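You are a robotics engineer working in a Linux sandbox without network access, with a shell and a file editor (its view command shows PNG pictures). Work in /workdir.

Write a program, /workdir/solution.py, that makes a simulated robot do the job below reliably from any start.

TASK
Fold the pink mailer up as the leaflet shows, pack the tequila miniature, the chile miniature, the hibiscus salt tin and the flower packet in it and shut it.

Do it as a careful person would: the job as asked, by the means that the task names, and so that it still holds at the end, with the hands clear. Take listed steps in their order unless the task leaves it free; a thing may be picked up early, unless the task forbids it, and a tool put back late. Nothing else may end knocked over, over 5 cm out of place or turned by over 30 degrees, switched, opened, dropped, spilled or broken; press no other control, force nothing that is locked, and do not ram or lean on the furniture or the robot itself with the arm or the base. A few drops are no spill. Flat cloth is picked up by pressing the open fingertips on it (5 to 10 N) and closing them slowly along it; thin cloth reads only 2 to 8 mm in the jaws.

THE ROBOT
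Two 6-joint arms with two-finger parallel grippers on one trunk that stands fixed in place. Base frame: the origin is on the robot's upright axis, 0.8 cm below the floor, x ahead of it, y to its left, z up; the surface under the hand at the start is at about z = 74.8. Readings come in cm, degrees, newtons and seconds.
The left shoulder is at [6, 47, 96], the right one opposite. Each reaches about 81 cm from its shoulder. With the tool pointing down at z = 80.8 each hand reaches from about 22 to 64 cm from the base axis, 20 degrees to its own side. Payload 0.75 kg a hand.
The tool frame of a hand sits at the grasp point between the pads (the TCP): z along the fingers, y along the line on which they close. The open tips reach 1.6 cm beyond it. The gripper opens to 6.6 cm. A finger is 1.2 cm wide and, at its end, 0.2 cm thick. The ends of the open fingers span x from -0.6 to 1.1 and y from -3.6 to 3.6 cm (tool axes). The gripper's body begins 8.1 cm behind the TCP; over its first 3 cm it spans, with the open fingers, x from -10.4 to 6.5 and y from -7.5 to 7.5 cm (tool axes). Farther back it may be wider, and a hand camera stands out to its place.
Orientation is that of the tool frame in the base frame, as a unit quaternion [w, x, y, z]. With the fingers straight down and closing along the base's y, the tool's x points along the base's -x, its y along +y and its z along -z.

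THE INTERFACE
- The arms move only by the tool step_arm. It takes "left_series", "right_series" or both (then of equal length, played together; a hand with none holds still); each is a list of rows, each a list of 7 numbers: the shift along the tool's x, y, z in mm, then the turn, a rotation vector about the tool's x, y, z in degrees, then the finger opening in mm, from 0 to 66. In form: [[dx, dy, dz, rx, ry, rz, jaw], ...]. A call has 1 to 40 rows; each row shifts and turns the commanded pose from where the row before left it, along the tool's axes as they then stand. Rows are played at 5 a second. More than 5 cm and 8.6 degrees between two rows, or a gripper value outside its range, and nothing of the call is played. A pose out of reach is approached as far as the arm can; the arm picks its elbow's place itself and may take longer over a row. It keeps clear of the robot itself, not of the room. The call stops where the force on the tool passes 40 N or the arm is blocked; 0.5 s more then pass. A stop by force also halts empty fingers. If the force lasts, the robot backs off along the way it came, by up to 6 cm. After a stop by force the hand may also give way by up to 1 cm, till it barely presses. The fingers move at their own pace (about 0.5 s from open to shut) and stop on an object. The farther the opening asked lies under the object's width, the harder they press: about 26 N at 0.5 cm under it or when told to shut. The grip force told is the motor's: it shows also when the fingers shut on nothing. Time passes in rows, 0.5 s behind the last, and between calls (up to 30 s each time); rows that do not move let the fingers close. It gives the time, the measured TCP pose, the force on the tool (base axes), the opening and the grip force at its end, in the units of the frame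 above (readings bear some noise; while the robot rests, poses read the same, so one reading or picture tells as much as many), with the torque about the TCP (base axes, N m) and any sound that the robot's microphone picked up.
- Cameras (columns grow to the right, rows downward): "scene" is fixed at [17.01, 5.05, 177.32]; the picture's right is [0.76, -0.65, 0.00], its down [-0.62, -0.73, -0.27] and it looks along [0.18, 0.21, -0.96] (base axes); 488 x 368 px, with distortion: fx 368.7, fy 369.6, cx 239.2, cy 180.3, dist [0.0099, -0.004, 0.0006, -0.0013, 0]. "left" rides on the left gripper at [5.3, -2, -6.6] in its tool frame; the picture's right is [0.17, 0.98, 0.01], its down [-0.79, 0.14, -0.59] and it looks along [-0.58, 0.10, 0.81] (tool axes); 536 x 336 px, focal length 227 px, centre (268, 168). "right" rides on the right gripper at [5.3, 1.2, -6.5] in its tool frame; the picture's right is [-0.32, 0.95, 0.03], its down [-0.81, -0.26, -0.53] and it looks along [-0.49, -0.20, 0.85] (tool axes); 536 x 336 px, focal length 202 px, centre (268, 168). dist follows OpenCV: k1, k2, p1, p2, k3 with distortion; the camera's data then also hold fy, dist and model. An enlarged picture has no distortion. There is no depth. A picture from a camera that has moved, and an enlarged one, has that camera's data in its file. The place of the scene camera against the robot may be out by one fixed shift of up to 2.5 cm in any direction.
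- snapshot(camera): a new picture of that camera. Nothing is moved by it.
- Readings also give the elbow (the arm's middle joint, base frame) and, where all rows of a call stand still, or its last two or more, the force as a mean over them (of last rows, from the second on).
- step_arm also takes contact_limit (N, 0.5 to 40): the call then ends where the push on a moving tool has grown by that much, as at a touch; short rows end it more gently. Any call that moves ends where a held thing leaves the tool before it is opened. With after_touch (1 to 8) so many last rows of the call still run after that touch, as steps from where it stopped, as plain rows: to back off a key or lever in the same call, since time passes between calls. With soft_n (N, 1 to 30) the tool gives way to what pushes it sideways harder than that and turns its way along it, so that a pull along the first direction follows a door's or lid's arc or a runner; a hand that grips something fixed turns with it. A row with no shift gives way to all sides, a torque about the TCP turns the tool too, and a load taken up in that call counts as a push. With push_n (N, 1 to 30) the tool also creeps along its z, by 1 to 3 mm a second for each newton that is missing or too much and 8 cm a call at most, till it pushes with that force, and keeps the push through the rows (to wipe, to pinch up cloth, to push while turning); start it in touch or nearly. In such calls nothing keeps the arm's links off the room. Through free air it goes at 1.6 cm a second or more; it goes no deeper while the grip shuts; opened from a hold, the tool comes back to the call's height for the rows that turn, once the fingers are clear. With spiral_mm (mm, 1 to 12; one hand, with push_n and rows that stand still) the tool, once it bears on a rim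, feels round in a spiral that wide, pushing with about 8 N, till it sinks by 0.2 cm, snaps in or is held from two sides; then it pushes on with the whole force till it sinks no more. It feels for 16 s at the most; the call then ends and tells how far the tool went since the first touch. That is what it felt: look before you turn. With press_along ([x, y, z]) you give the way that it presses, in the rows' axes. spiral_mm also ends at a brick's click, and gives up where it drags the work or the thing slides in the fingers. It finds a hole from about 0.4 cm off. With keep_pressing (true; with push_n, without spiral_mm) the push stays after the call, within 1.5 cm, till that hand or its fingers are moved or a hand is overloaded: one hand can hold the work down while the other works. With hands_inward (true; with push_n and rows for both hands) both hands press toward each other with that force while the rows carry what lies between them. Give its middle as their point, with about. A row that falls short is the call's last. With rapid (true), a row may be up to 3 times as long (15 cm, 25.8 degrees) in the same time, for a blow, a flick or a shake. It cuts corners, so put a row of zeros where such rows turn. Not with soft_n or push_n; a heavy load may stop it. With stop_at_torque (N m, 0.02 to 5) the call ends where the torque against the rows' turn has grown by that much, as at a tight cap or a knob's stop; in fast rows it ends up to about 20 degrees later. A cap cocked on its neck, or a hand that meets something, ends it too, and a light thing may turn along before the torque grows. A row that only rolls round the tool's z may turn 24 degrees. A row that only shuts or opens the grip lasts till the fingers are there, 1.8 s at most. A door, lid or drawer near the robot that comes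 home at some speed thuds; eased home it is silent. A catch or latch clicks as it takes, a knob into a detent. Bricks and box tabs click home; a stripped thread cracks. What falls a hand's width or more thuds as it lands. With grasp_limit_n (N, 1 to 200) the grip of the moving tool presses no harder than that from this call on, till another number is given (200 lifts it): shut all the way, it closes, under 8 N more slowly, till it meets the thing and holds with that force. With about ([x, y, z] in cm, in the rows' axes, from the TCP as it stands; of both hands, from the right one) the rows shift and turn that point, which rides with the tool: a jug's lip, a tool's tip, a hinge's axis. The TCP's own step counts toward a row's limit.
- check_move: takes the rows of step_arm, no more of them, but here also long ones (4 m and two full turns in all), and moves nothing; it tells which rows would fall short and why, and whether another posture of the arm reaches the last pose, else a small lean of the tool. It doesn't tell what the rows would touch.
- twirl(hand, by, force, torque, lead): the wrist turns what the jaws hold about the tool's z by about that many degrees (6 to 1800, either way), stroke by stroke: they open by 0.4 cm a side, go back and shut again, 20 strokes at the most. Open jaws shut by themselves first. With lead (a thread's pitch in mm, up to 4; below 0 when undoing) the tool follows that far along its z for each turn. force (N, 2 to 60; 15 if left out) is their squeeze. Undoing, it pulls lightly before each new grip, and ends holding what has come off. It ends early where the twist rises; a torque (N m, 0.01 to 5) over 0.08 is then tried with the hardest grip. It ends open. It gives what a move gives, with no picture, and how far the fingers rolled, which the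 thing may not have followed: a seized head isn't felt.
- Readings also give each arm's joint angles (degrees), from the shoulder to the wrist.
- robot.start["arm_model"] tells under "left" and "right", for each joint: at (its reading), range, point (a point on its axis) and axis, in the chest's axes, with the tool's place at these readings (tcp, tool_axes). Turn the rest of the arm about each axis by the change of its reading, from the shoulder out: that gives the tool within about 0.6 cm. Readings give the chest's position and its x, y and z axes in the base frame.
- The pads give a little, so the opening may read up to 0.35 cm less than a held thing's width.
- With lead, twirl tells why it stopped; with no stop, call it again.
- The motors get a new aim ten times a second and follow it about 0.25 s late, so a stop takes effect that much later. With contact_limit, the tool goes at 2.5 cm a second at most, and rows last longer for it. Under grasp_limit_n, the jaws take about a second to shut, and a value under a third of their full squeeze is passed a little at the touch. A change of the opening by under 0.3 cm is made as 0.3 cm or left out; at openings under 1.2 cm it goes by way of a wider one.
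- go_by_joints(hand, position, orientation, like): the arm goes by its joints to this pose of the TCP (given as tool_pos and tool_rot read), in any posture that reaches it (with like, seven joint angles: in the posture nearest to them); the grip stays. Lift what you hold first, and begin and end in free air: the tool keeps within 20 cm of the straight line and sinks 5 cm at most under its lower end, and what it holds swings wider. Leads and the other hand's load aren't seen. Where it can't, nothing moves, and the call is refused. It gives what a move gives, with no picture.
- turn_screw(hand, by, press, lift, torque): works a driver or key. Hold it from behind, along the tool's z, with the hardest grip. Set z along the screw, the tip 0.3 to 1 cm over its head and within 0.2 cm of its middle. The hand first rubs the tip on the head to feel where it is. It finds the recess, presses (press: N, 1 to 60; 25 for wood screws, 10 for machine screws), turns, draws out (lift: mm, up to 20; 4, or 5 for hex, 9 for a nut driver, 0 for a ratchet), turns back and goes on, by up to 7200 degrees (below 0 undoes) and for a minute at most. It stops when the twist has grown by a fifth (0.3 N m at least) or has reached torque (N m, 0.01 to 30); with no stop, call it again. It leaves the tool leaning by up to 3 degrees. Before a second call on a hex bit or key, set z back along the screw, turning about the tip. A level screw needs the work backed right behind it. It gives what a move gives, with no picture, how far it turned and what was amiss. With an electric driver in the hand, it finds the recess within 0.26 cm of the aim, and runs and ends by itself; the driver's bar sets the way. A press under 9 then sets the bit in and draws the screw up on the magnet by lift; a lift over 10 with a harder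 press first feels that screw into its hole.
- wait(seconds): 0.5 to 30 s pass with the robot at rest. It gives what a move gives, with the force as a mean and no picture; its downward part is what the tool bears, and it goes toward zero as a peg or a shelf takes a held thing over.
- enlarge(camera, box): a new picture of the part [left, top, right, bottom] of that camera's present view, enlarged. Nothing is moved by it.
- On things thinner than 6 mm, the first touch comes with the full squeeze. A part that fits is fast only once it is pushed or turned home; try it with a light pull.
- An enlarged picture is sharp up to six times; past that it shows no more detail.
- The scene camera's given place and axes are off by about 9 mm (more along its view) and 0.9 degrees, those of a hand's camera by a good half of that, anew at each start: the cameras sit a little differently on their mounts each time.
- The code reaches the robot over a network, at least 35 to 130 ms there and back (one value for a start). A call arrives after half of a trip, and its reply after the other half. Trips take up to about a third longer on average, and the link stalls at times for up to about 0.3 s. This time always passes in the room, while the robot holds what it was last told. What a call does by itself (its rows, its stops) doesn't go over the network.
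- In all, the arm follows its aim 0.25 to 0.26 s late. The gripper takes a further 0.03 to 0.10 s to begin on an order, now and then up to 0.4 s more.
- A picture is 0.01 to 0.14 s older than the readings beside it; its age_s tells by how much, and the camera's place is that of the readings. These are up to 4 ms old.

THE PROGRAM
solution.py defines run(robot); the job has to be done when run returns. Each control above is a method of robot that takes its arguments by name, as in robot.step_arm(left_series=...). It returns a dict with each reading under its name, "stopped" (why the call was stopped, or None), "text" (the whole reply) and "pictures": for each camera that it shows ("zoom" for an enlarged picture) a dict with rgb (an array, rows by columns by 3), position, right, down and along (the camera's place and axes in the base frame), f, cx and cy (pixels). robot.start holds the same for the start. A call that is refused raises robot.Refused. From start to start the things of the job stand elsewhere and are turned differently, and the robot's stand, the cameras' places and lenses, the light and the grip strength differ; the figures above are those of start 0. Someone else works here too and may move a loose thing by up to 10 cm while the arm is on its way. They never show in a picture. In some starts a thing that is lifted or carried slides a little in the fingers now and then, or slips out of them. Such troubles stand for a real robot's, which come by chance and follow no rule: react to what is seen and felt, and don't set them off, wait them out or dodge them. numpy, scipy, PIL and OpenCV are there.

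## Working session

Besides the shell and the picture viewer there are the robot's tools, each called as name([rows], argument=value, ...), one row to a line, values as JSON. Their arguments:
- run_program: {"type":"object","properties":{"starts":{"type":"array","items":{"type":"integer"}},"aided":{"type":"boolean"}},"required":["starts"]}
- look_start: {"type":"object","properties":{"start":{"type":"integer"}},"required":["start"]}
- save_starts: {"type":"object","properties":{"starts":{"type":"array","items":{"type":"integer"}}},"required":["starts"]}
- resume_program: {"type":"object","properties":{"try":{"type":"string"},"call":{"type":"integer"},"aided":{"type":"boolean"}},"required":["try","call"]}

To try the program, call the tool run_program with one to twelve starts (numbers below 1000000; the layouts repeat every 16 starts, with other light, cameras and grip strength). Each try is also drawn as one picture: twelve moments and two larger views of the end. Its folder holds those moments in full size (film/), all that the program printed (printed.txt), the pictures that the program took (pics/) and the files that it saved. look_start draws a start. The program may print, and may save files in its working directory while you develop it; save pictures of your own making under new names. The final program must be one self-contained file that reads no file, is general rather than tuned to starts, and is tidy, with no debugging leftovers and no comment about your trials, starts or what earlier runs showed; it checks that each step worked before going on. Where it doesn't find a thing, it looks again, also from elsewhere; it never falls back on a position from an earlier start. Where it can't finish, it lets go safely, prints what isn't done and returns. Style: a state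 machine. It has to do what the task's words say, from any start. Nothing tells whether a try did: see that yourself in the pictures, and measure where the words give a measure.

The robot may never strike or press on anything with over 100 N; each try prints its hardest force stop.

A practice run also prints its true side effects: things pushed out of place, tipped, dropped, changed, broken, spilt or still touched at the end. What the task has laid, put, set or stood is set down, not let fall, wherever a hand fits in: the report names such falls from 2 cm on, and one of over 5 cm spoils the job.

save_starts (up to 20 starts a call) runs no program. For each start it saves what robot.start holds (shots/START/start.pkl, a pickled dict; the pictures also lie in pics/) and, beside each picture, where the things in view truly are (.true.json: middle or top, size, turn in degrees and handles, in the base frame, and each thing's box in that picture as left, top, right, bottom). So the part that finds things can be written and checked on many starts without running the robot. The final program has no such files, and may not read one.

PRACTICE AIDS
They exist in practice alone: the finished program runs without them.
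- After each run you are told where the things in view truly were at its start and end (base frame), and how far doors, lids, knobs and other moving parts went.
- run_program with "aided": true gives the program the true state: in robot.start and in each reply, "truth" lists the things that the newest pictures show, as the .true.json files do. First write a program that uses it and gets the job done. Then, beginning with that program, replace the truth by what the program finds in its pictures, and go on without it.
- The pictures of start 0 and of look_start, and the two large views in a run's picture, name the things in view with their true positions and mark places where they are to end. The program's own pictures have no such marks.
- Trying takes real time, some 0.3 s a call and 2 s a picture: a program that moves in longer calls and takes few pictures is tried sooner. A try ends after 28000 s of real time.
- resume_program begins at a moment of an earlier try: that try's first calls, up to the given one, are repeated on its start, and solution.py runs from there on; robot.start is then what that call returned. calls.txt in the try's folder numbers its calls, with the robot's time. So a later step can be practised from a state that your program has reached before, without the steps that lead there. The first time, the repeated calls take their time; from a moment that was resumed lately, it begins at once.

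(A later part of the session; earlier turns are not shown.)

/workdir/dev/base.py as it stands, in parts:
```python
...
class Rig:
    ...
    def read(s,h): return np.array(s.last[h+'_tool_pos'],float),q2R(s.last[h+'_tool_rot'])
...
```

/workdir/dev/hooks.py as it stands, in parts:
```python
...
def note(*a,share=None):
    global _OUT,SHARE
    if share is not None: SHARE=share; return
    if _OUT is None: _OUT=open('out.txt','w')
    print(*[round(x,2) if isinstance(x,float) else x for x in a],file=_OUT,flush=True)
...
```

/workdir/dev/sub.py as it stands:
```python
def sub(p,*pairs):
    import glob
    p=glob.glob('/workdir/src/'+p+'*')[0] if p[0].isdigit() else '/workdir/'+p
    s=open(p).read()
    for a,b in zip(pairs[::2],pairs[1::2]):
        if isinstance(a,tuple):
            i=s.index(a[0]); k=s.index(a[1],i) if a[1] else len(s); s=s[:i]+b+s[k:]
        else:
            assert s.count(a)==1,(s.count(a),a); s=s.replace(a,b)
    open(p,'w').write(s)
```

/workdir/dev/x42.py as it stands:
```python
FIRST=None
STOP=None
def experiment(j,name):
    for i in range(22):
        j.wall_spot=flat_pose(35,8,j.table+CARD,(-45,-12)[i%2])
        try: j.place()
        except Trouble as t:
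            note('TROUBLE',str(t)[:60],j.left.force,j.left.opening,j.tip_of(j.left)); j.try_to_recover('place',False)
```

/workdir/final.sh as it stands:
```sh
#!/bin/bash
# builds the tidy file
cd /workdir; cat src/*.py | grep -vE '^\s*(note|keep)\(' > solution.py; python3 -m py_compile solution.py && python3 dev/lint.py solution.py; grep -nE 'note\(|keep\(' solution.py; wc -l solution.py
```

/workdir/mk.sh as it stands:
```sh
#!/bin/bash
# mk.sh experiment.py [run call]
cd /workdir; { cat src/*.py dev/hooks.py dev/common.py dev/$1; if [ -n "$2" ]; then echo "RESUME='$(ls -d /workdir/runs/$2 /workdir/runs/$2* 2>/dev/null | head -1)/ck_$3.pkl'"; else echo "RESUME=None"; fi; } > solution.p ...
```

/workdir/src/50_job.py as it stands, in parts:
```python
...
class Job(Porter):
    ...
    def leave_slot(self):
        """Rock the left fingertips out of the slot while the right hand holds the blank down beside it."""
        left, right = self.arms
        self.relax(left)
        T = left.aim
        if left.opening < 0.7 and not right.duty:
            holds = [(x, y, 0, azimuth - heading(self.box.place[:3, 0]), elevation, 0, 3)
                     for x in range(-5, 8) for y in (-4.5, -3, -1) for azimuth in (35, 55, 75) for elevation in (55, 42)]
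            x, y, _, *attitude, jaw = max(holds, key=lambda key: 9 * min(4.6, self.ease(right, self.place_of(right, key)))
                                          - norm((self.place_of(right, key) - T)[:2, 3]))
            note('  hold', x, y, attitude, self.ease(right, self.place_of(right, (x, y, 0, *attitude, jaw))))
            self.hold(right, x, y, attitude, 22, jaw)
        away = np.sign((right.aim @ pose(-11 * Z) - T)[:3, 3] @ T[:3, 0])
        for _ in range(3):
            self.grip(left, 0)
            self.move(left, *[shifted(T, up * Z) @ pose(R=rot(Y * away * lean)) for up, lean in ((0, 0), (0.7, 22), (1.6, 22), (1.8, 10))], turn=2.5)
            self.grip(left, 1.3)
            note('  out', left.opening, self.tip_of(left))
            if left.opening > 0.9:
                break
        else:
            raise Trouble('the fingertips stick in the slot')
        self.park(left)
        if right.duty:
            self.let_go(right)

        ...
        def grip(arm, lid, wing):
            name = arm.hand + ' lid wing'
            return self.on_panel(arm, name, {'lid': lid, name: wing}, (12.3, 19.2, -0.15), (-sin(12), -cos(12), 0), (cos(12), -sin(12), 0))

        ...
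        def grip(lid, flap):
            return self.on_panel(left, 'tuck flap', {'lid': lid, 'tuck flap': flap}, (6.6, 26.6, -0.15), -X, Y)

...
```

```bash
cd /workdir && cp old/final_v12.py solution.py; grep -E 'TROUBLE|  out|Error' runs/103_start256/out.txt | cut -c1-170
```

```text
TROUBLE stopped in row 9 (left hand): the force on the tool passed i [ 6.  -5.  -0.3] 0.21 [-9.62  2.74  0.29]
  out 1.3 [-8.92  3.53  2.14]
TROUBLE stopped in row 12 (left hand): the force on the tool passed  [ 5.  -2.8  0.5] 0.0 [-9.08  2.91  0.54]
  out 1.3 [-9.11  3.66  2.12]
  out 1.3 [-9.01  2.65  1.35]
  out 1.3 [-9.01  2.85  2.04]
  out 1.3 [-9.03  2.38  1.41]
  out 1.3 [-8.96  2.82  1.74]
  out 1.3 [-8.97  2.82  1.37]
TROUBLE stopped in row 12 (left hand): the force on the tool passed  [ 2.4 -1.3  0.4] 0.0 [-9.16  3.09  0.54]
  out 1.3 [-8.95  2.72  1.24]
  out 1.3 [-9.    3.58  1.87]
  out 1.3 [-9.04  2.5   1.27]
  out 1.3 [-8.96  3.54  1.81]
  out 1.3 [-8.87  2.66  1.15]
  out 1.3 [-9.02  2.68  1.73]
  out 1.3 [-8.94  2.51  1.45]
  out 1.3 [-8.9   3.55  1.87]
  out 1.3 [-8.9   2.42  1.14]
  out 1.3 [-9.1   3.41  1.79]
  out 1.3 [-9.07  2.47  1.12]
  out 1.3 [-8.95  3.4   1.84]
```

```bash
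cd /workdir && cp old/v12b/* src/ && python3 - <<'E'
exec(open('/workdir/dev/sub.py').read())
sub('50', """            self.grip(left, 1.3)
            note('  tap'""", """            self.grip(left, 1.3, grasp_limit_n=10)
            note('  tap'""",
"""            self.grip(left, 1.3)
            note('  out'""", """            self.grip(left, 1.3, grasp_limit_n=200)
            note('  out'""")
E
./mk.sh x42.py 099_start256 169
```

```text
(no output)
```

resume_program(try="099_start256", call=169, aided=false)

```text
start 256: the program ran to its end; ended at 1818 s after 1049 calls; force stops 0; side effects: the hand isn't clear of kit box; picture: runs/104_start256/film.png
truly, at the start (base frame, cm): pink mailer middle [42.5, 23.2, 75.0], turned 86.0 degrees; tequila miniature middle [30.9, -17.4, 75.7], turned 110.0 degrees; pink mailer inside top [42.1, 23.2, 75.1], turned 86.0 degrees; chile miniature middle [24.7, 41.4, 75.7], turned 115.0 degrees; hibiscus salt tin middle [53.8, -7.2, 75.7], turned 24.0 degrees; flower packet middle [60.6, 41.7, 75.8], turned -106.0 degrees; pink mailer left inner wall middle [41.0, 3.6, 75.0], turned to 0.0 degrees (shut 90.0, open 0.0); pink mailer left wall top middle [41.3, 7.0, 75.0], turned to 0.0 degrees (shut 90.0, open 0.0); pink mailer left back ear middle [32.8, 11.8, 75.0], turned to 0.0 degrees (shut 90.0, open 0.0); pink mailer left outer wall middle [41.5, 10.3, 75.0], turned to -0.0 degrees (shut 90.0, open 0.0); pink mailer right back ear middle [34.5, 35.9, 75.0], turned to 0.0 degrees (shut 90.0, open 0.0); pink mailer right wall top middle [43.6, 39.5, 75.0], turned to 0.0 degrees (shut 90.0, open 0.0); pink mailer right outer wall middle [43.4, 36.1, 75.0], turned to -0.0 degrees (shut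 90.0, open 0.0); pink mailer right inner wall middle [43.9, 42.8, 75.0], turned to 0.0 degrees (shut 90.0, open 0.0); pink mailer left lid wing middle [23.9, 13.6, 75.0], turned to 0.0 degrees (shut 90.0, open 0.0); pink mailer left front ear middle [50.4, 10.5, 75.0], turned to -0.0 degrees (shut 90.0, open 0.0)
truly, at the end (base frame, cm): pink mailer middle [34.7, 7.7, 75.0], turned -13.0 degrees; tequila miniature middle [44.5, -20.1, 75.7], turned 80.0 degrees; pink mailer inside top [34.8, 8.1, 75.1], turned -13.0 degrees; chile miniature middle [25.8, 47.1, 75.7], turned 115.0 degrees; hibiscus salt tin middle [53.2, -14.4, 75.7], turned 24.0 degrees; flower packet middle [60.6, 41.7, 75.8], turned -106.0 degrees; pink mailer right front ear middle [44.6, -3.5, 75.0], turned to 0.0 degrees (shut 90.0, open 0.0); pink mailer right outer wall middle [47.3, 4.9, 75.0], turned to 0.1 degrees (shut 90.0, open 0.0); pink mailer front wall middle [32.8, -1.0, 75.0], turned to 0.9 degrees (shut 90.0, open 0.0); pink mailer right wall top middle [50.6, 4.2, 75.0], turned to -0.1 degrees (shut 90.0, open 0.0); pink mailer right inner wall middle [53.9, 3.4, 75.0], turned to -0.0 degrees (shut 90.0, open 0.0); pink mailer right back ear middle [48.5, 13.7, 75.0], turned to 0.1 degrees (shut 90.0, open 0.0); pink mailer back wall middle [36.7, 16.5, 75.0], turned to -0.0 degrees (shut 90.0, open 0.0); pink mailer left front ear middle [21.0, 1.8, 75.1], turned to 0.8 degrees (shut 90.0, open 0.0); pink mailer left outer wall middle [22.2, 10.5, 75.0], turned to -0.0 degrees (shut 90.0, open 0.0); pink mailer right lid wing middle [49.3, 22.8, 75.0], turned to 0.1 degrees (shut 90.0, open 0.0)
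truly, parts that move: pink mailer left inner wall turns from 90 (shut) to 0 (open) degrees: 0 at the start, 0 to 0 on the way, -0 at the end; pink mailer left wall top turns from 90 (shut) to 0 (open) degrees: 0 at the start, 0 to 0.1 on the way, 0 at the end; pink mailer left back ear turns from 90 (shut) to 0 (open) degrees: 0 at the start, 0 to 0.3 on the way, 0.3 at the end; pink mailer left outer wall turns from 90 (shut) to 0 (open) degrees: -0 at the start, -0 to 0.7 on the way, -0 at the end; pink mailer right back ear turns from 90 (shut) to 0 (open) degrees: 0 at the start, 0 to 0.1 on the way, 0.1 at the end; pink mailer right wall top turns from 90 (shut) to 0 (open) degrees: 0 at the start, -0.1 to 0 on the way, -0.1 at the end; pink mailer right outer wall turns from 90 (shut) to 0 (open) degrees: -0 at the start, -0 to 0.5 on the way, 0.1 at the end; pink mailer right inner wall turns from 90 (shut) to 0 (open) degrees: 0 at the start, 0 to 0 on the way, -0 at the end
```

```bash
cd /workdir && cp old/final_v12.py solution.py; grep -E 'TROUBLE|Error' runs/104_start256/out.txt | cut -c1-170; for r in 103 104; do echo $r; grep -E '  hauled' runs/${r}_start256/out.txt | awk '{printf "%s ",$2}'; echo; grep -E '  tap' runs/${r}_start256/out.txt | awk '{printf "%s ",$2}'; echo; grep -E '  out' runs/${r}_start256/out.txt | awk '{printf "%s ",$2}'; echo; done; grep haul: runs/104_start256/out.txt | head -12
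```

```text
103
0.04 0.11 0.11 0.13 0.13 0.13 0.0 0.0 0.04 0.11 0.13 0.13 0.15 0.02 0.04 0.04 0.04 0.04 0.06 0.04 0.04 0.04 0.0 0.0 0.04 0.04 0.04 0.04 0.04 0.04 0.11 0.02 0.04 0.04 0.11 0.13 0.13 0.13 0.04 0.11 0.11 0.11 0.13 0.13 0.13 0.02 0.04 0.04 0.0 0.02 0.04 0.04 0.04 0.11 0.11 0.13 0.13 0.0 0.02 0.04 0.11 0.13 0.13 0.13 0.04 0.04 0.11 0.13 0.13 0.13 
0.04 1.3 0.13 0.0 0.08 0.0 0.04 0.04 1.3 1.3 1.28 0.0 0.02 1.28 0.04 0.0 0.11 0.04 0.11 0.0 0.0 0.0 0.08 0.0 0.08 0.02 0.13 
1.3 1.3 1.3 1.3 1.3 1.3 1.3 1.3 1.3 1.3 1.3 1.3 1.3 1.3 1.3 1.3 1.3 1.3 1.3 
104
0.0 0.0 0.0 0.04 0.04 0.11 0.0 0.0 0.02 0.0 0.0 0.0 0.0 0.0 0.0 0.0 0.0 0.04 0.04 0.04 0.04 0.0 0.0 0.04 0.0 0.0 0.02 0.0 0.0 0.0 0.04 0.11 0.11 0.02 0.02 0.02 0.04 0.04 0.04 0.0 0.02 0.04 0.04 0.04 0.04 0.11 0.13 0.13 0.13 0.02 0.04 0.04 0.04 0.04 0.04 0.0 0.02 0.04 0.11 0.13 0.13 0.13 0.0 0.0 0.0 0.06 0.11 0.13 
0.0 1.3 1.3 1.3 0.02 0.0 1.3 1.3 0.0 0.0 1.26 0.0 0.04 1.3 1.3 1.3 1.3 1.3 1.32 0.0 0.0 0.0 0.04 0.0 1.3 0.02 0.0 0.02 0.11 1.3 0.0 0.02 0.0 1.32 0.08 1.3 1.3 1.3 0.0 0.02 
1.3 1.3 1.3 1.3 1.3 1.3 1.3 1.3 1.3 1.3 1.3 1.3 1.3 1.3 1.3 1.3 1.3 1.3 1.3 1.3 1.3 1.3 
[184] haul:  | [ 0.  -0.4  0.5] 0.84 
[188] haul:  | [0.2 0.2 0.2] 0.84 
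[192] haul:  | [ 0.1 -0.1  0.2] 0.85 
[256] haul:  | [-0.  -0.7  0.6] 0.84 
[260] haul:  | [-0.3 -0.   0.1] 0.84 
[264] haul:  | [-0.1  0.1 -0.4] 0.85 
[295] haul:  | [ 0.  -0.3  0.2] 0.83 
[299] haul:  | [0.1 0.  0.6] 0.84 
[303] haul:  | [ 0.2 -0.1 -0.1] 0.86 
[356] haul:  | [-0.  -0.5  0.2] 0.84 
[360] haul:  | [0.  0.  0.3] 0.83 
[364] haul:  | [-0.3  0.3  0.2] 0.84 
```

```bash
cd /workdir && cp old/v12b/* src/ && ./final.sh && md5sum solution.py old/final_v12.py
```

```text
unused function run
unused global run
attribute box ravel 1362
2303 solution.py
e9696791a47ea0f11c5a21717c243269  solution.py
e9696791a47ea0f11c5a21717c243269  old/final_v12.py
```

run_program(starts=[272,273,274,275,276,277,278,279,280,281,282,283], aided=false)

```text
start 272: the program ran to its end; ended at 1168 s after 633 calls; force stops 0; side effects: none; picture: runs/105_start272/film.png
truly, at the start (base frame, cm): pink mailer middle [42.5, 23.2, 75.0], turned 86.0 degrees; tequila miniature middle [30.9, -17.4, 75.7], turned 110.0 degrees; pink mailer inside top [42.1, 23.2, 75.1], turned 86.0 degrees; chile miniature middle [24.7, 41.4, 75.7], turned 115.0 degrees; hibiscus salt tin middle [53.8, -7.2, 75.7], turned 24.0 degrees; flower packet middle [60.6, 41.7, 75.8], turned -106.0 degrees; pink mailer left inner wall middle [41.0, 3.6, 75.0], turned to 0.0 degrees (shut 90.0, open 0.0); pink mailer left wall top middle [41.3, 7.0, 75.0], turned to 0.0 degrees (shut 90.0, open 0.0); pink mailer left back ear middle [32.8, 11.8, 75.0], turned to 0.0 degrees (shut 90.0, open 0.0); pink mailer left outer wall middle [41.5, 10.3, 75.0], turned to -0.0 degrees (shut 90.0, open 0.0); pink mailer left lid wing middle [23.9, 13.6, 75.0], turned to 0.0 degrees (shut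 90.0, open 0.0); pink mailer left front ear middle [50.4, 10.5, 75.0], turned to -0.0 degrees (shut 90.0, open 0.0); pink mailer back wall middle [33.5, 23.9, 75.0], turned to -0.0 degrees (shut 90.0, open 0.0); pink mailer lid middle [24.8, 24.5, 75.0], turned to -0.0 degrees (shut 90.0, open 0.0); pink mailer right back ear middle [34.5, 35.9, 75.0], turned to 0.0 degrees (shut 90.0, open 0.0); pink mailer front wall middle [51.4, 22.6, 75.0], turned to 0.0 degrees (shut 90.0, open 0.0)
truly, at the end (base frame, cm): pink mailer middle [38.5, 6.9, 75.0], turned -94.0 degrees; pink mailer left wall top middle [39.1, 16.4, 81.1], turned to 83.5 degrees (shut 90.0, open 0.0); pink mailer right wall top middle [37.9, -2.6, 81.1], turned to 81.6 degrees (shut 90.0, open 0.0); pink mailer left outer wall middle [39.1, 16.8, 78.1], turned to 89.6 degrees (shut 90.0, open 0.0); pink mailer left lid wing middle [39.1, 15.6, 78.6], turned to 89.0 degrees (shut 90.0, open 0.0); pink mailer left inner wall middle [39.1, 16.0, 78.2], turned to 95.8 degrees (shut 90.0, open 0.0); pink mailer right outer wall middle [37.9, -2.9, 78.1], turned to 89.6 degrees (shut 90.0, open 0.0); pink mailer right lid wing middle [38.0, -1.8, 78.6], turned to 89.0 degrees (shut 90.0, open 0.0); pink mailer right inner wall middle [38.0, -2.2, 78.2], turned to 97.7 degrees (shut 90.0, open 0.0); vodka bottle middle [35.6, -57.5, 93.0], turned -47.0 degrees; pink mailer lid middle [38.6, 6.9, 80.8], turned to 91.1 degrees (shut 90.0, open 0.0); pink mailer front wall middle [32.6, 7.3, 78.0], turned to 89.1 degrees (shut 90.0, open 0.0)
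truly, parts that move: pink mailer left inner wall turns from 90 (shut) to 0 (open) degrees: 0 at the start, -0.1 to 100.5 on the way, 95.8 at the end; pink mailer left wall top turns from 90 (shut) to 0 (open) degrees: 0 at the start, -1 to 98 on the way, 83.5 at the end; pink mailer left back ear turns from 90 (shut) to 0 (open) degrees: 0 at the start, -21.7 to 142.9 on the way, 89.5 at the end; pink mailer left outer wall turns from 90 (shut) to 0 (open) degrees: -0 at the start, -0 to 90.2 on the way, 89.6 at the end; pink mailer left lid wing turns from 90 (shut) to 0 (open) degrees: 0 at the start, -0.2 to 89 on the way, 89 at the end; pink mailer left front ear turns from 90 (shut) to 0 (open) degrees: -0 at the start, -17 to 159.5 on the way, 89.5 at the end; pink mailer back wall turns from 90 (shut) to 0 (open) degrees: -0 at the start, -0 to 145.4 on the way, 91.2 at the end; pink mailer lid turns from 90 (shut) to 0 (open) degrees: -0 at the start, -25.5 to 91.1 on the way, 91.1 at the end

start 273: the program ran to its end; ended at 1342 s after 764 calls; force stops 1, the hardest at 40 N; side effects: none; picture: runs/105_start273/film.png
truly, at the start (base frame, cm): pink mailer middle [30.9, 24.3, 75.1], turned -102.0 degrees; tequila miniature middle [36.8, -13.8, 75.8], turned 98.0 degrees; pink mailer inside top [31.3, 24.2, 75.3], turned -102.0 degrees; chile miniature middle [43.0, -0.8, 75.8], turned -175.0 degrees; hibiscus salt tin middle [32.1, 51.8, 75.8], turned 100.0 degrees; flower packet middle [39.8, 55.1, 75.9], turned 7.0 degrees; pink mailer right inner wall middle [26.9, 5.1, 75.1], turned to 0.0 degrees (shut 90.0, open 0.0); pink mailer right wall top middle [27.6, 8.4, 75.1], turned to 0.0 degrees (shut 90.0, open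 0.0); pink mailer right outer wall middle [28.3, 11.7, 75.1], turned to -0.0 degrees (shut 90.0, open 0.0); pink mailer right back ear middle [37.0, 10.6, 75.1], turned to 0.0 degrees (shut 90.0, open 0.0); pink mailer right front ear middle [19.8, 14.3, 75.1], turned to -0.0 degrees (shut 90.0, open 0.0); pink mailer right lid wing middle [46.1, 9.9, 75.1], turned to 0.0 degrees (shut 90.0, open 0.0); pink mailer back wall middle [39.7, 22.5, 75.1], turned to -0.0 degrees (shut 90.0, open 0.0); pink mailer front wall middle [22.2, 26.2, 75.1], turned to 0.0 degrees (shut 90.0, open 0.0); pink mailer lid middle [48.3, 20.6, 75.1], turned to -0.0 degrees (shut 90.0, open 0.0); pink mailer left inner wall middle [35.0, 43.5, 75.1], turned to 0.0 degrees (shut 90.0, open 0.0)
truly, at the end (base frame, cm): pink mailer middle [39.1, 6.6, 75.1], turned -92.0 degrees; pink mailer right wall top middle [38.8, -2.9, 81.3], turned to 80.6 degrees (shut 90.0, open 0.0); pink mailer left wall top middle [39.4, 16.1, 81.3], turned to 80.9 degrees (shut 90.0, open 0.0); pink mailer left outer wall middle [39.4, 16.4, 78.2], turned to 89.6 degrees (shut 90.0, open 0.0); pink mailer right outer wall middle [38.8, -3.3, 78.2], turned to 89.6 degrees (shut 90.0, open 0.0); pink mailer right lid wing middle [38.8, -2.2, 78.7], turned to 89.0 degrees (shut 90.0, open 0.0); pink mailer right inner wall middle [38.8, -2.6, 78.3], turned to 98.7 degrees (shut 90.0, open 0.0); pink mailer left inner wall middle [39.4, 15.7, 78.3], turned to 98.4 degrees (shut 90.0, open 0.0); dry vermouth bottle middle [61.1, -42.1, 112.8], turned -138.0 degrees; vodka bottle middle [50.8, -50.0, 94.3], turned -120.0 degrees; pink mailer lid middle [39.1, 6.6, 81.0], turned to 91.1 degrees (shut 90.0, open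 0.0); pink mailer front wall middle [33.1, 6.8, 78.1], turned to 89.2 degrees (shut 90.0, open 0.0); pink mailer tuck flap middle [33.4, 6.8, 78.1], turned to 88.4 degrees (shut 90.0, open 0.0)
truly, parts that move: pink mailer right inner wall turns from 90 (shut) to 0 (open) degrees: 0 at the start, 0 to 101.5 on the way, 98.7 at the end; pink mailer right wall top turns from 90 (shut) to 0 (open) degrees: 0 at the start, -0.9 to 97 on the way, 80.6 at the end; pink mailer right outer wall turns from 90 (shut) to 0 (open) degrees: -0 at the start, -0 to 90.4 on the way, 89.6 at the end; pink mailer right back ear turns from 90 (shut) to 0 (open) degrees: 0 at the start, -11.4 to 144.9 on the way, 89.5 at the end; pink mailer right front ear turns from 90 (shut) to 0 (open) degrees: -0 at the start, -12.1 to 146.6 on the way, 89.5 at the end; pink mailer right lid wing turns from 90 (shut) to 0 (open) degrees: 0 at the start, -0.2 to 90 on the way, 89 at the end; pink mailer back wall turns from 90 (shut) to 0 (open) degrees: -0 at the start, -0 to 141.5 on the way, 91.2 at the end; pink mailer front wall turns from 90 (shut) to 0 (open) degrees: 0 at the start, 0 to 142.1 on the way, 89.2 at the end
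place: stopped in row 1 (left hand): the force on the tool passed its limit at 40 N (the readings are from after the stop); the commanded pose is now the measured one
recovering: a pose is out of reach
recovering: a pose is out of reach
recovering: a pose is out of reach
place: a pose is out of reach
recovering: a pose is out of reach
recovering: a pose is out of reach
recovering: a pose is out of reach
place: a pose is out of reach
recovering: a pose is out of reach
recovering: a pose is out of reach
recovering: a pose is out of reach

start 274: the program ran to its end; ended at 1120 s after 625 calls; force stops 0; side effects: none; picture: runs/105_start274/film.png
truly, at the start (base frame, cm): pink mailer middle [33.3, 10.9, 75.0], turned -62.0 degrees; tequila miniature middle [39.2, 41.6, 75.7], turned 13.0 degrees; pink mailer inside top [33.7, 11.1, 75.1], turned -62.0 degrees; chile miniature middle [47.6, -13.5, 75.7], turned 60.0 degrees; hibiscus salt tin middle [55.8, 39.6, 75.8], turned -11.0 degrees; flower packet middle [30.3, -12.3, 75.8], turned -153.0 degrees; pink mailer right outer wall middle [39.5, -0.4, 75.0], turned to -0.0 degrees (shut 90.0, open 0.0); pink mailer right front ear middle [31.3, -3.9, 75.0], turned to -0.0 degrees (shut 90.0, open 0.0); pink mailer right wall top middle [41.1, -3.4, 75.0], turned to 0.0 degrees (shut 90.0, open 0.0); pink mailer right inner wall middle [42.7, -6.3, 75.0], turned to 0.0 degrees (shut 90.0, open 0.0); pink mailer front wall middle [25.5, 6.7, 75.0], turned to 0.0 degrees (shut 90.0, open 0.0); pink mailer right back ear middle [46.8, 4.5, 75.0], turned to 0.0 degrees (shut 90.0, open 0.0); pink mailer left lid wing middle [43.8, 29.0, 75.0], turned to 0.0 degrees (shut 90.0, open 0.0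); pink mailer back wall middle [41.2, 15.2, 75.0], turned to -0.0 degrees (shut 90.0, open 0.0); pink mailer left back ear middle [35.3, 25.8, 75.0], turned to 0.0 degrees (shut 90.0, open 0.0); pink mailer lid middle [48.9, 19.4, 75.0], turned to -0.0 degrees (shut 90.0, open 0.0)
truly, at the end (base frame, cm): pink mailer middle [37.2, 7.4, 75.0], turned -94.0 degrees; pink mailer left wall top middle [37.9, 16.9, 81.1], turned to 84.2 degrees (shut 90.0, open 0.0); pink mailer right wall top middle [36.5, -2.0, 81.2], turned to 81.9 degrees (shut 90.0, open 0.0); pink mailer left front ear middle [34.6, 17.2, 78.0], turned to 89.5 degrees (shut 90.0, open 0.0); pink mailer left outer wall middle [37.9, 17.3, 78.1], turned to 89.6 degrees (shut 90.0, open 0.0); pink mailer right front ear middle [33.2, -1.8, 78.0], turned to 89.5 degrees (shut 90.0, open 0.0); pink mailer left lid wing middle [37.9, 16.2, 78.6], turned to 89.0 degrees (shut 90.0, open 0.0); pink mailer left inner wall middle [37.9, 16.6, 78.2], turned to 95.1 degrees (shut 90.0, open 0.0); vodka bottle middle [36.7, -54.7, 93.3], turned -120.0 degrees; pink mailer right outer wall middle [36.5, -2.4, 78.1], turned to 89.6 degrees (shut 90.0, open 0.0); pink mailer right lid wing middle [36.6, -1.3, 78.6], turned to 89.0 degrees (shut 90.0, open 0.0); pink mailer right inner wall middle [36.6, -1.7, 78.2], turned to 97.4 degrees (shut 90.0, open 0.0); pink mailer lid middle [37.2, 7.4, 80.9], turned to 91.1 degrees (shut 90.0, open 0.0); pink mailer front wall middle [31.3, 7.9, 78.0], turned to 89.2 degrees (shut 90.0, open 0.0); pink mailer tuck flap middle [31.6, 7.8, 77.9], turned to 88.5 degrees (shut 90.0, open 0.0)
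truly, parts that move: pink mailer right outer wall turns from 90 (shut) to 0 (open) degrees: -0 at the start, -0 to 90.4 on the way, 89.6 at the end; pink mailer right front ear turns from 90 (shut) to 0 (open) degrees: -0 at the start, -18.4 to 152.3 on the way, 89.5 at the end; pink mailer right wall top turns from 90 (shut) to 0 (open) degrees: 0 at the start, 0 to 98.8 on the way, 81.9 at the end; pink mailer right inner wall turns from 90 (shut) to 0 (open) degrees: 0 at the start, -0.4 to 110.2 on the way, 97.4 at the end; pink mailer front wall turns from 90 (shut) to 0 (open) degrees: 0 at the start, 0 to 144.4 on the way, 89.2 at the end; pink mailer right back ear turns from 90 (shut) to 0 (open) degrees: 0 at the start, -17.9 to 145.1 on the way, 89.5 at the end; pink mailer left lid wing turns from 90 (shut) to 0 (open) degrees: 0 at the start, 0 to 89.9 on the way, 89 at the end; pink mailer back wall turns from 90 (shut) to 0 (open) degrees: -0 at the start, -0.1 to 143.9 on the way, 91.2 at the end

start 275: the program ran to its end; ended at 1124 s after 622 calls; force stops 0; side effects: none; picture: runs/105_start275/film.png
truly, at the start (base frame, cm): pink mailer middle [50.9, 17.7, 73.8], turned 103.0 degrees; tequila miniature middle [49.1, -16.7, 74.5], turned -115.0 degrees; pink mailer inside top [50.5, 17.6, 73.9], turned 103.0 degrees; chile miniature middle [52.7, 48.9, 74.5], turned 49.0 degrees; hibiscus salt tin middle [28.5, 49.0, 74.6], turned 166.0 degrees; flower packet middle [29.7, -12.2, 74.5], turned -89.0 degrees; pink mailer left lid wing middle [35.9, 3.1, 73.8], turned to 0.0 degrees (shut 90.0, open 0.0); pink mailer left back ear middle [44.9, 3.9, 73.8], turned to 0.0 degrees (shut 90.0, open 0.0); pink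 mailer lid middle [33.6, 13.8, 73.8], turned to -0.0 degrees (shut 90.0, open 0.0); pink mailer tuck flap middle [25.4, 12.0, 73.8], turned to -0.0 degrees (shut 90.0, open 0.0); pink mailer left inner wall middle [55.2, -1.5, 73.8], turned to 0.0 degrees (shut 90.0, open 0.0); pink mailer right inner wall middle [46.7, 36.8, 73.8], turned to 0.0 degrees (shut 90.0, open 0.0); pink mailer left wall top middle [54.5, 1.8, 73.8], turned to 0.0 degrees (shut 90.0, open 0.0); pink mailer left outer wall middle [53.7, 5.1, 73.8], turned to -0.0 degrees (shut 90.0, open 0.0); pink mailer right wall top middle [47.4, 33.6, 73.8], turned to 0.0 degrees (shut 90.0, open 0.0); pink mailer back wall middle [42.2, 15.7, 73.8], turned to -0.0 degrees (shut 90.0, open 0.0)
truly, at the end (base frame, cm): pink mailer middle [37.5, 6.8, 73.8], turned -94.0 degrees; pink mailer left wall top middle [38.2, 16.3, 79.9], turned to 86.4 degrees (shut 90.0, open 0.0); pink mailer right wall top middle [36.9, -2.7, 79.9], turned to 90.9 degrees (shut 90.0, open 0.0); pink mailer right front ear middle [33.6, -2.5, 76.8], turned to 89.5 degrees (shut 90.0, open 0.0); pink mailer left outer wall middle [38.2, 16.6, 76.9], turned to 89.6 degrees (shut 90.0, open 0.0); pink mailer right outer wall middle [36.9, -3.0, 76.9], turned to 89.5 degrees (shut 90.0, open 0.0); pink mailer left lid wing middle [38.2, 15.5, 77.4], turned to 89.0 degrees (shut 90.0, open 0.0); pink mailer left inner wall middle [38.2, 15.9, 76.9], turned to 92.9 degrees (shut 90.0, open 0.0); pink mailer right lid wing middle [37.0, -1.9, 77.4], turned to 89.0 degrees (shut 90.0, open 0.0); pink mailer right inner wall middle [36.9, -2.3, 76.9], turned to 88.4 degrees (shut 90.0, open 0.0); pink mailer lid middle [37.6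, 6.8, 79.7], turned to 91.1 degrees (shut 90.0, open 0.0)
truly, parts that move: pink mailer left lid wing turns from 90 (shut) to 0 (open) degrees: 0 at the start, -2.3 to 90.3 on the way, 89 at the end; pink mailer left back ear turns from 90 (shut) to 0 (open) degrees: 0 at the start, -12.2 to 140.6 on the way, 89.5 at the end; pink mailer lid turns from 90 (shut) to 0 (open) degrees: -0 at the start, -20 to 91.1 on the way, 91.1 at the end; pink mailer tuck flap turns from 90 (shut) to 0 (open) degrees: -0 at the start, -9.7 to 123 on the way, 88.5 at the end; pink mailer left inner wall turns from 90 (shut) to 0 (open) degrees: 0 at the start, 0 to 109.2 on the way, 92.9 at the end; pink mailer right inner wall turns from 90 (shut) to 0 (open) degrees: 0 at the start, -0.7 to 110.5 on the way, 88.4 at the end; pink mailer left wall top turns from 90 (shut) to 0 (open) degrees: 0 at the start, -4.2 to 99.3 on the way, 86.4 at the end; pink mailer left outer wall turns from 90 (shut) to 0 (open) degrees: -0 at the start, -0 to 90.4 on the way, 89.6 at the end

start 276: the program ran to its end; ended at 1055 s after 570 calls; force stops 0; side effects: none; picture: runs/105_start276/film.png
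truly, at the start (base frame, cm): pink mailer middle [28.6, 21.3, 74.5], turned -84.0 degrees; tequila miniature middle [31.5, 53.6, 75.2], turned 127.0 degrees; pink mailer inside top [29.0, 21.3, 74.7], turned -84.0 degrees; chile miniature middle [24.5, -16.0, 75.2], turned 130.0 degrees; hibiscus salt tin middle [48.5, -0.5, 75.3], turned -90.0 degrees; flower packet middle [44.9, 46.7, 75.3], turned -113.0 degrees; pink mailer right inner wall middle [30.8, 1.8, 74.5], turned to 0.0 degrees (shut 90.0, open 0.0); pink mailer right wall top middle [30.4, 5.1, 74.5], turned to 0.0 degrees (shut 90.0, open 0.0); pink mailer right outer wall middle [30.0, 8.5, 74.5], turned to -0.0 degrees (shut 90.0, open 0.0); pink mailer right front ear middle [21.2, 8.3, 74.5], turned to -0.0 degrees (shut 90.0, open 0.0); pink mailer right back ear middle [38.7, 10.2, 74.5], turned to 0.0 degrees (shut 90.0, open 0.0); pink mailer front wall middle [19.7, 20.3, 74.5], turned to 0.0 degrees (shut 90.0, open 0.0); pink mailer right lid wing middle [47.6, 12.4, 74.5], turned to 0.0 degrees (shut 90.0, open 0.0); pink mailer back wall middle [37.5, 22.3, 74.5], turned to -0.0 degrees (shut 90.0, open 0.0); pink mailer left inner wall middle [26.4, 40.8, 74.5], turned to 0.0 degrees (shut 90.0, open 0.0); pink mailer left wall top middle [26.8, 37.5, 74.5], turned to 0.0 degrees (shut 90.0, open 0.0)
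truly, at the end (base frame, cm): pink mailer middle [38.1, 6.4, 74.5], turned -96.0 degrees; vodka bottle middle [40.8, -48.4, 93.9], turned -41.0 degrees; pink mailer right wall top middle [37.1, -3.0, 80.7], turned to 81.0 degrees (shut 90.0, open 0.0); pink mailer left wall top middle [39.1, 15.9, 80.7], turned to 86.0 degrees (shut 90.0, open 0.0); pink mailer left front ear middle [35.8, 16.3, 77.5], turned to 89.5 degrees (shut 90.0, open 0.0); pink mailer left outer wall middle [39.2, 16.2, 77.6], turned to 89.6 degrees (shut 90.0, open 0.0); pink mailer right outer wall middle [37.1, -3.3, 77.6], turned to 89.6 degrees (shut 90.0, open 0.0); pink mailer left inner wall middle [39.1, 15.5, 77.7], turned to 93.3 degrees (shut 90.0, open 0.0); pink mailer right lid wing middle [37.2, -2.2, 78.2], turned to 89.0 degrees (shut 90.0, open 0.0); pink mailer right inner wall middle [37.2, -2.6, 77.8], turned to 98.3 degrees (shut 90.0, open 0.0); dry vermouth bottle middle [61.9, -44.5, 112.9], turned -81.0 degrees; pink mailer lid middle [38.2, 6.4, 80.4], turned to 91.1 degrees (shut 90.0, open 0.0); leaflet middle [69.1, 25.1, 87.7], turned -81.0 degrees; pink mailer front wall middle [32.2, 7.1, 77.6], turned to 89.2 degrees (shut 90.0, open 0.0); pink mailer tuck flap middle [32.5, 7.0, 77.5], turned to 88.5 degrees (shut 90.0, open 0.0)
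truly, parts that move: pink mailer right inner wall turns from 90 (shut) to 0 (open) degrees: 0 at the start, 0 to 100.4 on the way, 98.3 at the end; pink mailer right wall top turns from 90 (shut) to 0 (open) degrees: 0 at the start, 0 to 95.3 on the way, 81 at the end; pink mailer right outer wall turns from 90 (shut) to 0 (open) degrees: -0 at the start, -0 to 90.4 on the way, 89.6 at the end; pink mailer right front ear turns from 90 (shut) to 0 (open) degrees: -0 at the start, -11.1 to 151.4 on the way, 89.5 at the end; pink mailer right back ear turns from 90 (shut) to 0 (open) degrees: 0 at the start, -14.1 to 144.1 on the way, 89.5 at the end; pink mailer front wall turns from 90 (shut) to 0 (open) degrees: 0 at the start, 0 to 141.6 on the way, 89.2 at the end; pink mailer right lid wing turns from 90 (shut) to 0 (open) degrees: 0 at the start, -0.5 to 90.6 on the way, 89 at the end; pink mailer back wall turns from 90 (shut) to 0 (open) degrees: -0 at the start, -0 to 142.7 on the way, 91.2 at the end

start 277: the program ran to its end; ended at 1096 s after 599 calls; force stops 0; side effects: none; picture: runs/105_start277/film.png
truly, at the start (base frame, cm): pink mailer middle [35.3, 16.0, 74.5], turned -137.0 degrees; tequila miniature middle [23.3, -16.3, 75.3], turned -88.0 degrees; pink mailer inside top [35.6, 15.7, 74.6], turned -137.0 degrees; chile miniature middle [29.8, 41.2, 75.3], turned -125.0 degrees; hibiscus salt tin middle [46.4, 44.7, 75.2], turned -153.0 degrees; flower packet middle [48.7, -14.7, 75.3], turned -135.0 degrees; pink mailer right back ear middle [32.4, 1.3, 74.5], turned to 0.0 degrees (shut 90.0, open 0.0); pink mailer right wall top middle [23.3, 4.9, 74.5], turned to 0.0 degrees (shut 90.0, open 0.0);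 pink mailer right outer wall middle [25.8, 7.2, 74.5], turned to -0.0 degrees (shut 90.0, open 0.0); pink mailer right inner wall middle [20.9, 2.7, 74.5], turned to 0.0 degrees (shut 90.0, open 0.0); pink mailer right lid wing middle [39.3, -4.6, 74.5], turned to 0.0 degrees (shut 90.0, open 0.0); pink mailer back wall middle [41.4, 9.4, 74.5], turned to -0.0 degrees (shut 90.0, open 0.0); pink mailer lid middle [47.3, 2.9, 74.5], turned to -0.0 degrees (shut 90.0, open 0.0); pink mailer left front ear middle [38.2, 30.6, 74.5], turned to -0.0 degrees (shut 90.0, open 0.0); pink mailer front wall middle [29.3, 22.5, 74.5], turned to 0.0 degrees (shut 90.0, open 0.0); pink mailer tuck flap middle [53.0, -3.3, 74.5], turned to -0.0 degrees (shut 90.0, open 0.0)
truly, at the end (base frame, cm): pink mailer middle [38.3, 6.9, 74.5], turned -94.0 degrees; pink mailer left wall top middle [38.9, 16.4, 80.6], turned to 90.0 degrees (shut 90.0, open 0.0); pink mailer right wall top middle [37.7, -2.6, 80.6], turned to 91.5 degrees (shut 90.0, open 0.0); pink mailer left outer wall middle [38.9, 16.8, 77.5], turned to 89.5 degrees (shut 90.0, open 0.0); pink mailer right front ear middle [34.4, -2.3, 77.4], turned to 89.5 degrees (shut 90.0, open 0.0); pink mailer left lid wing middle [38.9, 15.7, 78.1], turned to 89.0 degrees (shut 90.0, open 0.0); pink mailer left inner wall middle [38.9, 16.1, 77.6], turned to 89.3 degrees (shut 90.0, open 0.0); pink mailer right outer wall middle [37.7, -2.9, 77.5], turned to 89.6 degrees (shut 90.0, open 0.0); pink mailer right lid wing middle [37.7, -1.8, 78.1], turned to 89.0 degrees (shut 90.0, open 0.0); pink mailer right inner wall middle [37.7, -2.2, 77.6], turned to 87.9 degrees (shut 90.0, open 0.0); vodka bottle middle [36.3, -59.8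, 93.2], turned -138.0 degrees; pink mailer lid middle [38.3, 6.9, 80.3], turned to 91.1 degrees (shut 90.0, open 0.0); pink mailer front wall middle [32.3, 7.3, 77.5], turned to 89.1 degrees (shut 90.0, open 0.0); pink mailer tuck flap middle [32.6, 7.3, 77.4], turned to 88.5 degrees (shut 90.0, open 0.0)
truly, parts that move: pink mailer right back ear turns from 90 (shut) to 0 (open) degrees: 0 at the start, -20.1 to 144.9 on the way, 89.5 at the end; pink mailer right wall top turns from 90 (shut) to 0 (open) degrees: 0 at the start, 0 to 99.2 on the way, 91.5 at the end; pink mailer right outer wall turns from 90 (shut) to 0 (open) degrees: -0 at the start, -0 to 90.4 on the way, 89.6 at the end; pink mailer right inner wall turns from 90 (shut) to 0 (open) degrees: 0 at the start, 0 to 109.9 on the way, 87.9 at the end; pink mailer right lid wing turns from 90 (shut) to 0 (open) degrees: 0 at the start, -2.5 to 90.4 on the way, 89 at the end; pink mailer back wall turns from 90 (shut) to 0 (open) degrees: -0 at the start, -0 to 144.8 on the way, 91.2 at the end; pink mailer lid turns from 90 (shut) to 0 (open) degrees: -0 at the start, -24.4 to 91.1 on the way, 91.1 at the end; pink mailer left front ear turns from 90 (shut) to 0 (open) degrees: -0 at the start, -18.3 to 150.7 on the way, 89.5 at the end

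start 278: the program ran to its end; ended at 1122 s after 621 calls; force stops 0; side effects: none; picture: runs/105_start278/film.png
truly, at the start (base frame, cm): pink mailer middle [33.6, 8.9, 74.7], turned -71.0 degrees; tequila miniature middle [23.4, -11.4, 75.5], turned 0.0 degrees; pink mailer inside top [34.0, 9.0, 74.9], turned -71.0 degrees; chile miniature middle [33.5, 52.5, 75.5], turned 29.0 degrees; hibiscus salt tin middle [56.0, 29.7, 75.4], turned 24.0 degrees; flower packet middle [50.0, -9.4, 75.5], turned -162.0 degrees; pink mailer right front ear middle [29.3, -5.5, 74.7], turned to -0.0 degrees (shut 90.0, open 0.0); pink mailer front wall middle [25.2, 5.9, 74.7], turned to 0.0 degrees (shut 90.0, open 0.0); pink mailer right outer wall middle [37.9, -3.3, 74.7], turned to -0.0 degrees (shut 90.0, open 0.0); pink mailer right wall top middle [39.0, -6.5, 74.7], turned to 0.0 degrees (shut 90.0, open 0.0); pink mailer right inner wall middle [40.1, -9.7, 74.7], turned to 0.0 degrees (shut 90.0, open 0.0); pink mailer right back ear middle [45.9, 0.3, 74.7], turned to 0.0 degrees (shut 90.0, open 0.0); pink mailer back wall middle [42.1, 11.8, 74.7], turned to -0.0 degrees (shut 90.0, open 0.0); pink mailer left back ear middle [37.9, 23.2, 74.7], turned to 0.0 degrees (shut 90.0, open 0.0); pink mailer left front ear middle [21.3, 17.4, 74.7], turned to -0.0 degrees (shut 90.0, open 0.0); pink mailer left wall top middle [28.2, 24.2, 74.7], turned to 0.0 degrees (shut 90.0, open 0.0)
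truly, at the end (base frame, cm): pink mailer middle [37.3, 6.6, 74.7], turned -95.0 degrees; pink mailer left wall top middle [38.1, 16.1, 80.9], turned to 84.9 degrees (shut 90.0, open 0.0); pink mailer right wall top middle [36.6, -2.9, 80.9], turned to 88.2 degrees (shut 90.0, open 0.0); pink mailer left front ear middle [34.8, 16.4, 77.7], turned to 89.5 degrees (shut 90.0, open 0.0); pink mailer left outer wall middle [38.2, 16.5, 77.8], turned to 89.6 degrees (shut 90.0, open 0.0); pink mailer right outer wall middle [36.5, -3.2, 77.8], turned to 89.5 degrees (shut 90.0, open 0.0); pink mailer left inner wall middle [38.1, 15.7, 77.9], turned to 94.4 degrees (shut 90.0, open 0.0); pink mailer right lid wing middle [36.6, -2.1, 78.4], turned to 89.0 degrees (shut 90.0, open 0.0); pink mailer right inner wall middle [36.6, -2.5, 77.9], turned to 91.1 degrees (shut 90.0, open 0.0); pink mailer lid middle [37.4, 6.6, 80.6], turned to 91.1 degrees (shut 90.0, open 0.0); vodka bottle middle [37.6, -61.4, 93.8], turned -117.0 degrees; pink mailer front wall middle [31.4, 7.1, 77.8], turned to 89.1 degrees (shut 90.0, open 0.0); pink mailer tuck flap middle [31.7, 7.1, 77.7], turned to 88.5 degrees (shut 90.0, open 0.0)
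truly, parts that move: pink mailer right front ear turns from 90 (shut) to 0 (open) degrees: -0 at the start, -19.6 to 153.1 on the way, 89.5 at the end; pink mailer front wall turns from 90 (shut) to 0 (open) degrees: 0 at the start, 0 to 144.9 on the way, 89.1 at the end; pink mailer right outer wall turns from 90 (shut) to 0 (open) degrees: -0 at the start, -0 to 90.4 on the way, 89.5 at the end; pink mailer right wall top turns from 90 (shut) to 0 (open) degrees: 0 at the start, -1.1 to 98.9 on the way, 88.2 at the end; pink mailer right inner wall turns from 90 (shut) to 0 (open) degrees: 0 at the start, 0 to 99.4 on the way, 91.1 at the end; pink mailer right back ear turns from 90 (shut) to 0 (open) degrees: 0 at the start, -19.9 to 145.9 on the way, 89.5 at the end; pink mailer back wall turns from 90 (shut) to 0 (open) degrees: -0 at the start, -0 to 144.7 on the way, 91.2 at the end; pink mailer left back ear turns from 90 (shut) to 0 (open) degrees: 0 at the start, -19.9 to 138.3 on the way, 89.5 at the end
clear: the hibiscus salt tin is not where it was

start 279: the program ran to its end; ended at 1076 s after 595 calls; force stops 0; side effects: none; picture: runs/105_start279/film.png
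truly, at the start (base frame, cm): pink mailer middle [33.4, 22.6, 74.2], turned 26.0 degrees; tequila miniature middle [28.2, -13.4, 74.9], turned 95.0 degrees; pink mailer inside top [33.3, 23.0, 74.3], turned 26.0 degrees; chile miniature middle [54.7, -4.3, 74.9], turned -71.0 degrees; hibiscus salt tin middle [42.5, 49.0, 75.0], turned 180.0 degrees; flower packet middle [57.8, 48.2, 74.9], turned 40.0 degrees; pink mailer right lid wing middle [35.3, 43.4, 74.2], turned to 0.0 degrees (shut 90.0, open 0.0); pink mailer right back ear middle [40.4, 35.9, 74.2], turned to 0.0 degrees (shut 90.0, open 0.0); pink mailer left front ear middle [26.5, 9.3, 74.2], turned to -0.0 degrees (shut 90.0, open 0.0); pink mailer lid middle [25.6, 38.5, 74.2], turned to -0.0 degrees (shut 90.0, open 0.0); pink mailer back wall middle [29.5, 30.6, 74.2], turned to -0.0 degrees (shut 90.0, open 0.0); pink mailer right outer wall middle [45.0, 28.3, 74.2], turned to -0.0 degrees (shut 90.0, open 0.0); pink mailer right wall top middle [48.0, 29.8, 74.2], turned to 0.0 degrees (shut 90.0, open 0.0); pink mailer right inner wall middle [51.0, 31.3, 74.2], turned to 0.0 degrees (shut 90.0, open 0.0); pink mailer front wall middle [37.4, 14.6, 74.2], turned to 0.0 degrees (shut 90.0, open 0.0); pink mailer tuck flap middle [21.8, 46.0, 74.2], turned to -0.0 degrees (shut 90.0, open 0.0)
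truly, at the end (base frame, cm): pink mailer middle [38.1, 6.8, 74.2], turned -92.0 degrees; pink mailer left wall top middle [38.3, 16.4, 80.3], turned to 90.0 degrees (shut 90.0, open 0.0); pink mailer right wall top middle [37.8, -2.7, 80.3], turned to 91.1 degrees (shut 90.0, open 0.0); pink mailer left outer wall middle [38.3, 16.7, 77.3], turned to 89.5 degrees (shut 90.0, open 0.0); pink mailer right outer wall middle [37.8, -3.0, 77.3], turned to 89.6 degrees (shut 90.0, open 0.0); pink mailer left inner wall middle [38.3, 16.0, 77.3], turned to 89.3 degrees (shut 90.0, open 0.0); pink mailer right lid wing middle [37.9, -1.9, 77.8], turned to 89.0 degrees (shut 90.0, open 0.0); pink mailer right inner wall middle [37.8, -2.3, 77.3], turned to 88.2 degrees (shut 90.0, open 0.0); pink mailer lid middle [38.1, 6.8, 80.1], turned to 91.1 degrees (shut 90.0, open 0.0); vodka bottle middle [49.0, -54.6, 92.3], turned -134.0 degrees; pink mailer front wall middle [32.1, 7.0, 77.2], turned to 89.1 degrees (shut 90.0, open 0.0); pink mailer tuck flap middle [32.4, 7.0, 77.1], turned to 88.5 degrees (shut 90.0, open 0.0)
truly, parts that move: pink mailer right lid wing turns from 90 (shut) to 0 (open) degrees: 0 at the start, -0.1 to 90.3 on the way, 89 at the end; pink mailer right back ear turns from 90 (shut) to 0 (open) degrees: 0 at the start, -14.5 to 143.5 on the way, 89.5 at the end; pink mailer left front ear turns from 90 (shut) to 0 (open) degrees: -0 at the start, -11.9 to 147.9 on the way, 89.5 at the end; pink mailer lid turns from 90 (shut) to 0 (open) degrees: -0 at the start, -21.8 to 91.1 on the way, 91.1 at the end; pink mailer back wall turns from 90 (shut) to 0 (open) degrees: -0 at the start, -0.1 to 142.9 on the way, 91.2 at the end; pink mailer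 right outer wall turns from 90 (shut) to 0 (open) degrees: -0 at the start, -0 to 90.4 on the way, 89.6 at the end; pink mailer right wall top turns from 90 (shut) to 0 (open) degrees: 0 at the start, 0 to 97.6 on the way, 91.1 at the end; pink mailer right inner wall turns from 90 (shut) to 0 (open) degrees: 0 at the start, 0 to 100.6 on the way, 88.2 at the end

start 280: the program ran to its end; ended at 1147 s after 613 calls; force stops 0; side effects: none; picture: runs/105_start280/film.png
truly, at the start (base frame, cm): pink mailer middle [36.3, 20.8, 74.6], turned -95.0 degrees; tequila miniature middle [40.8, 56.2, 75.4], turned -6.0 degrees; pink mailer inside top [36.7, 20.8, 74.7], turned -95.0 degrees; chile miniature middle [40.5, -20.8, 75.4], turned 90.0 degrees; hibiscus salt tin middle [39.1, 45.4, 75.3], turned 4.0 degrees; flower packet middle [24.4, -10.6, 75.3], turned 65.0 degrees; pink mailer right front ear middle [26.4, 9.5, 74.6], turned to -0.0 degrees (shut 90.0, open 0.0); pink mailer right wall top middle [34.8, 4.6, 74.6], turned to 0.0 degrees (shut 90.0, open 0.0); pink mailer right inner wall middle [34.6, 1.3, 74.6], turned to 0.0 degrees (shut 90.0, open 0.0); pink mailer right outer wall middle [35.1, 8.0, 74.6], turned to -0.0 degrees (shut 90.0, open 0.0); pink mailer right back ear middle [44.0, 8.0, 74.6], turned to 0.0 degrees (shut 90.0, open 0.0); pink mailer front wall middle [27.4, 21.6, 74.6], turned to 0.0 degrees (shut 90.0, open 0.0); pink mailer back wall middle [45.2, 20.0, 74.6], turned to -0.0 degrees (shut 90.0, open 0.0); pink mailer left inner wall middle [38.0, 40.4, 74.6], turned to 0.0 degrees (shut 90.0, open 0.0); pink mailer left wall top middle [37.7, 37.1, 74.6], turned to 0.0 degrees (shut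 90.0, open 0.0); pink mailer left outer wall middle [37.4, 33.7, 74.6], turned to -0.0 degrees (shut 90.0, open 0.0)
truly, at the end (base frame, cm): pink mailer middle [36.3, 7.6, 74.6], turned -96.0 degrees; pink mailer left wall top middle [37.3, 17.1, 80.7], turned to 88.0 degrees (shut 90.0, open 0.0); pink mailer right wall top middle [35.2, -1.9, 80.7], turned to 92.7 degrees (shut 90.0, open 0.0); pink mailer left outer wall middle [37.4, 17.4, 77.6], turned to 89.5 degrees (shut 90.0, open 0.0); pink mailer left inner wall middle [37.3, 16.7, 77.7], turned to 91.3 degrees (shut 90.0, open 0.0); pink mailer right front ear middle [31.9, -1.5, 77.5], turned to 89.5 degrees (shut 90.0, open 0.0); pink mailer right outer wall middle [35.2, -2.2, 77.6], turned to 89.6 degrees (shut 90.0, open 0.0); pink mailer right lid wing middle [35.3, -1.1, 78.2], turned to 89.0 degrees (shut 90.0, open 0.0); pink mailer right inner wall middle [35.2, -1.5, 77.6], turned to 86.6 degrees (shut 90.0, open 0.0); vodka bottle middle [45.0, -51.9, 92.4], turned -49.0 degrees; pink mailer lid middle [36.3, 7.6, 80.4], turned to 91.1 degrees (shut 90.0, open 0.0); pink mailer front wall middle [30.3, 8.3, 77.6], turned to 89.2 degrees (shut 90.0, open 0.0); pink mailer tuck flap middle [30.6, 8.2, 77.5], turned to 88.5 degrees (shut 90.0, open 0.0)
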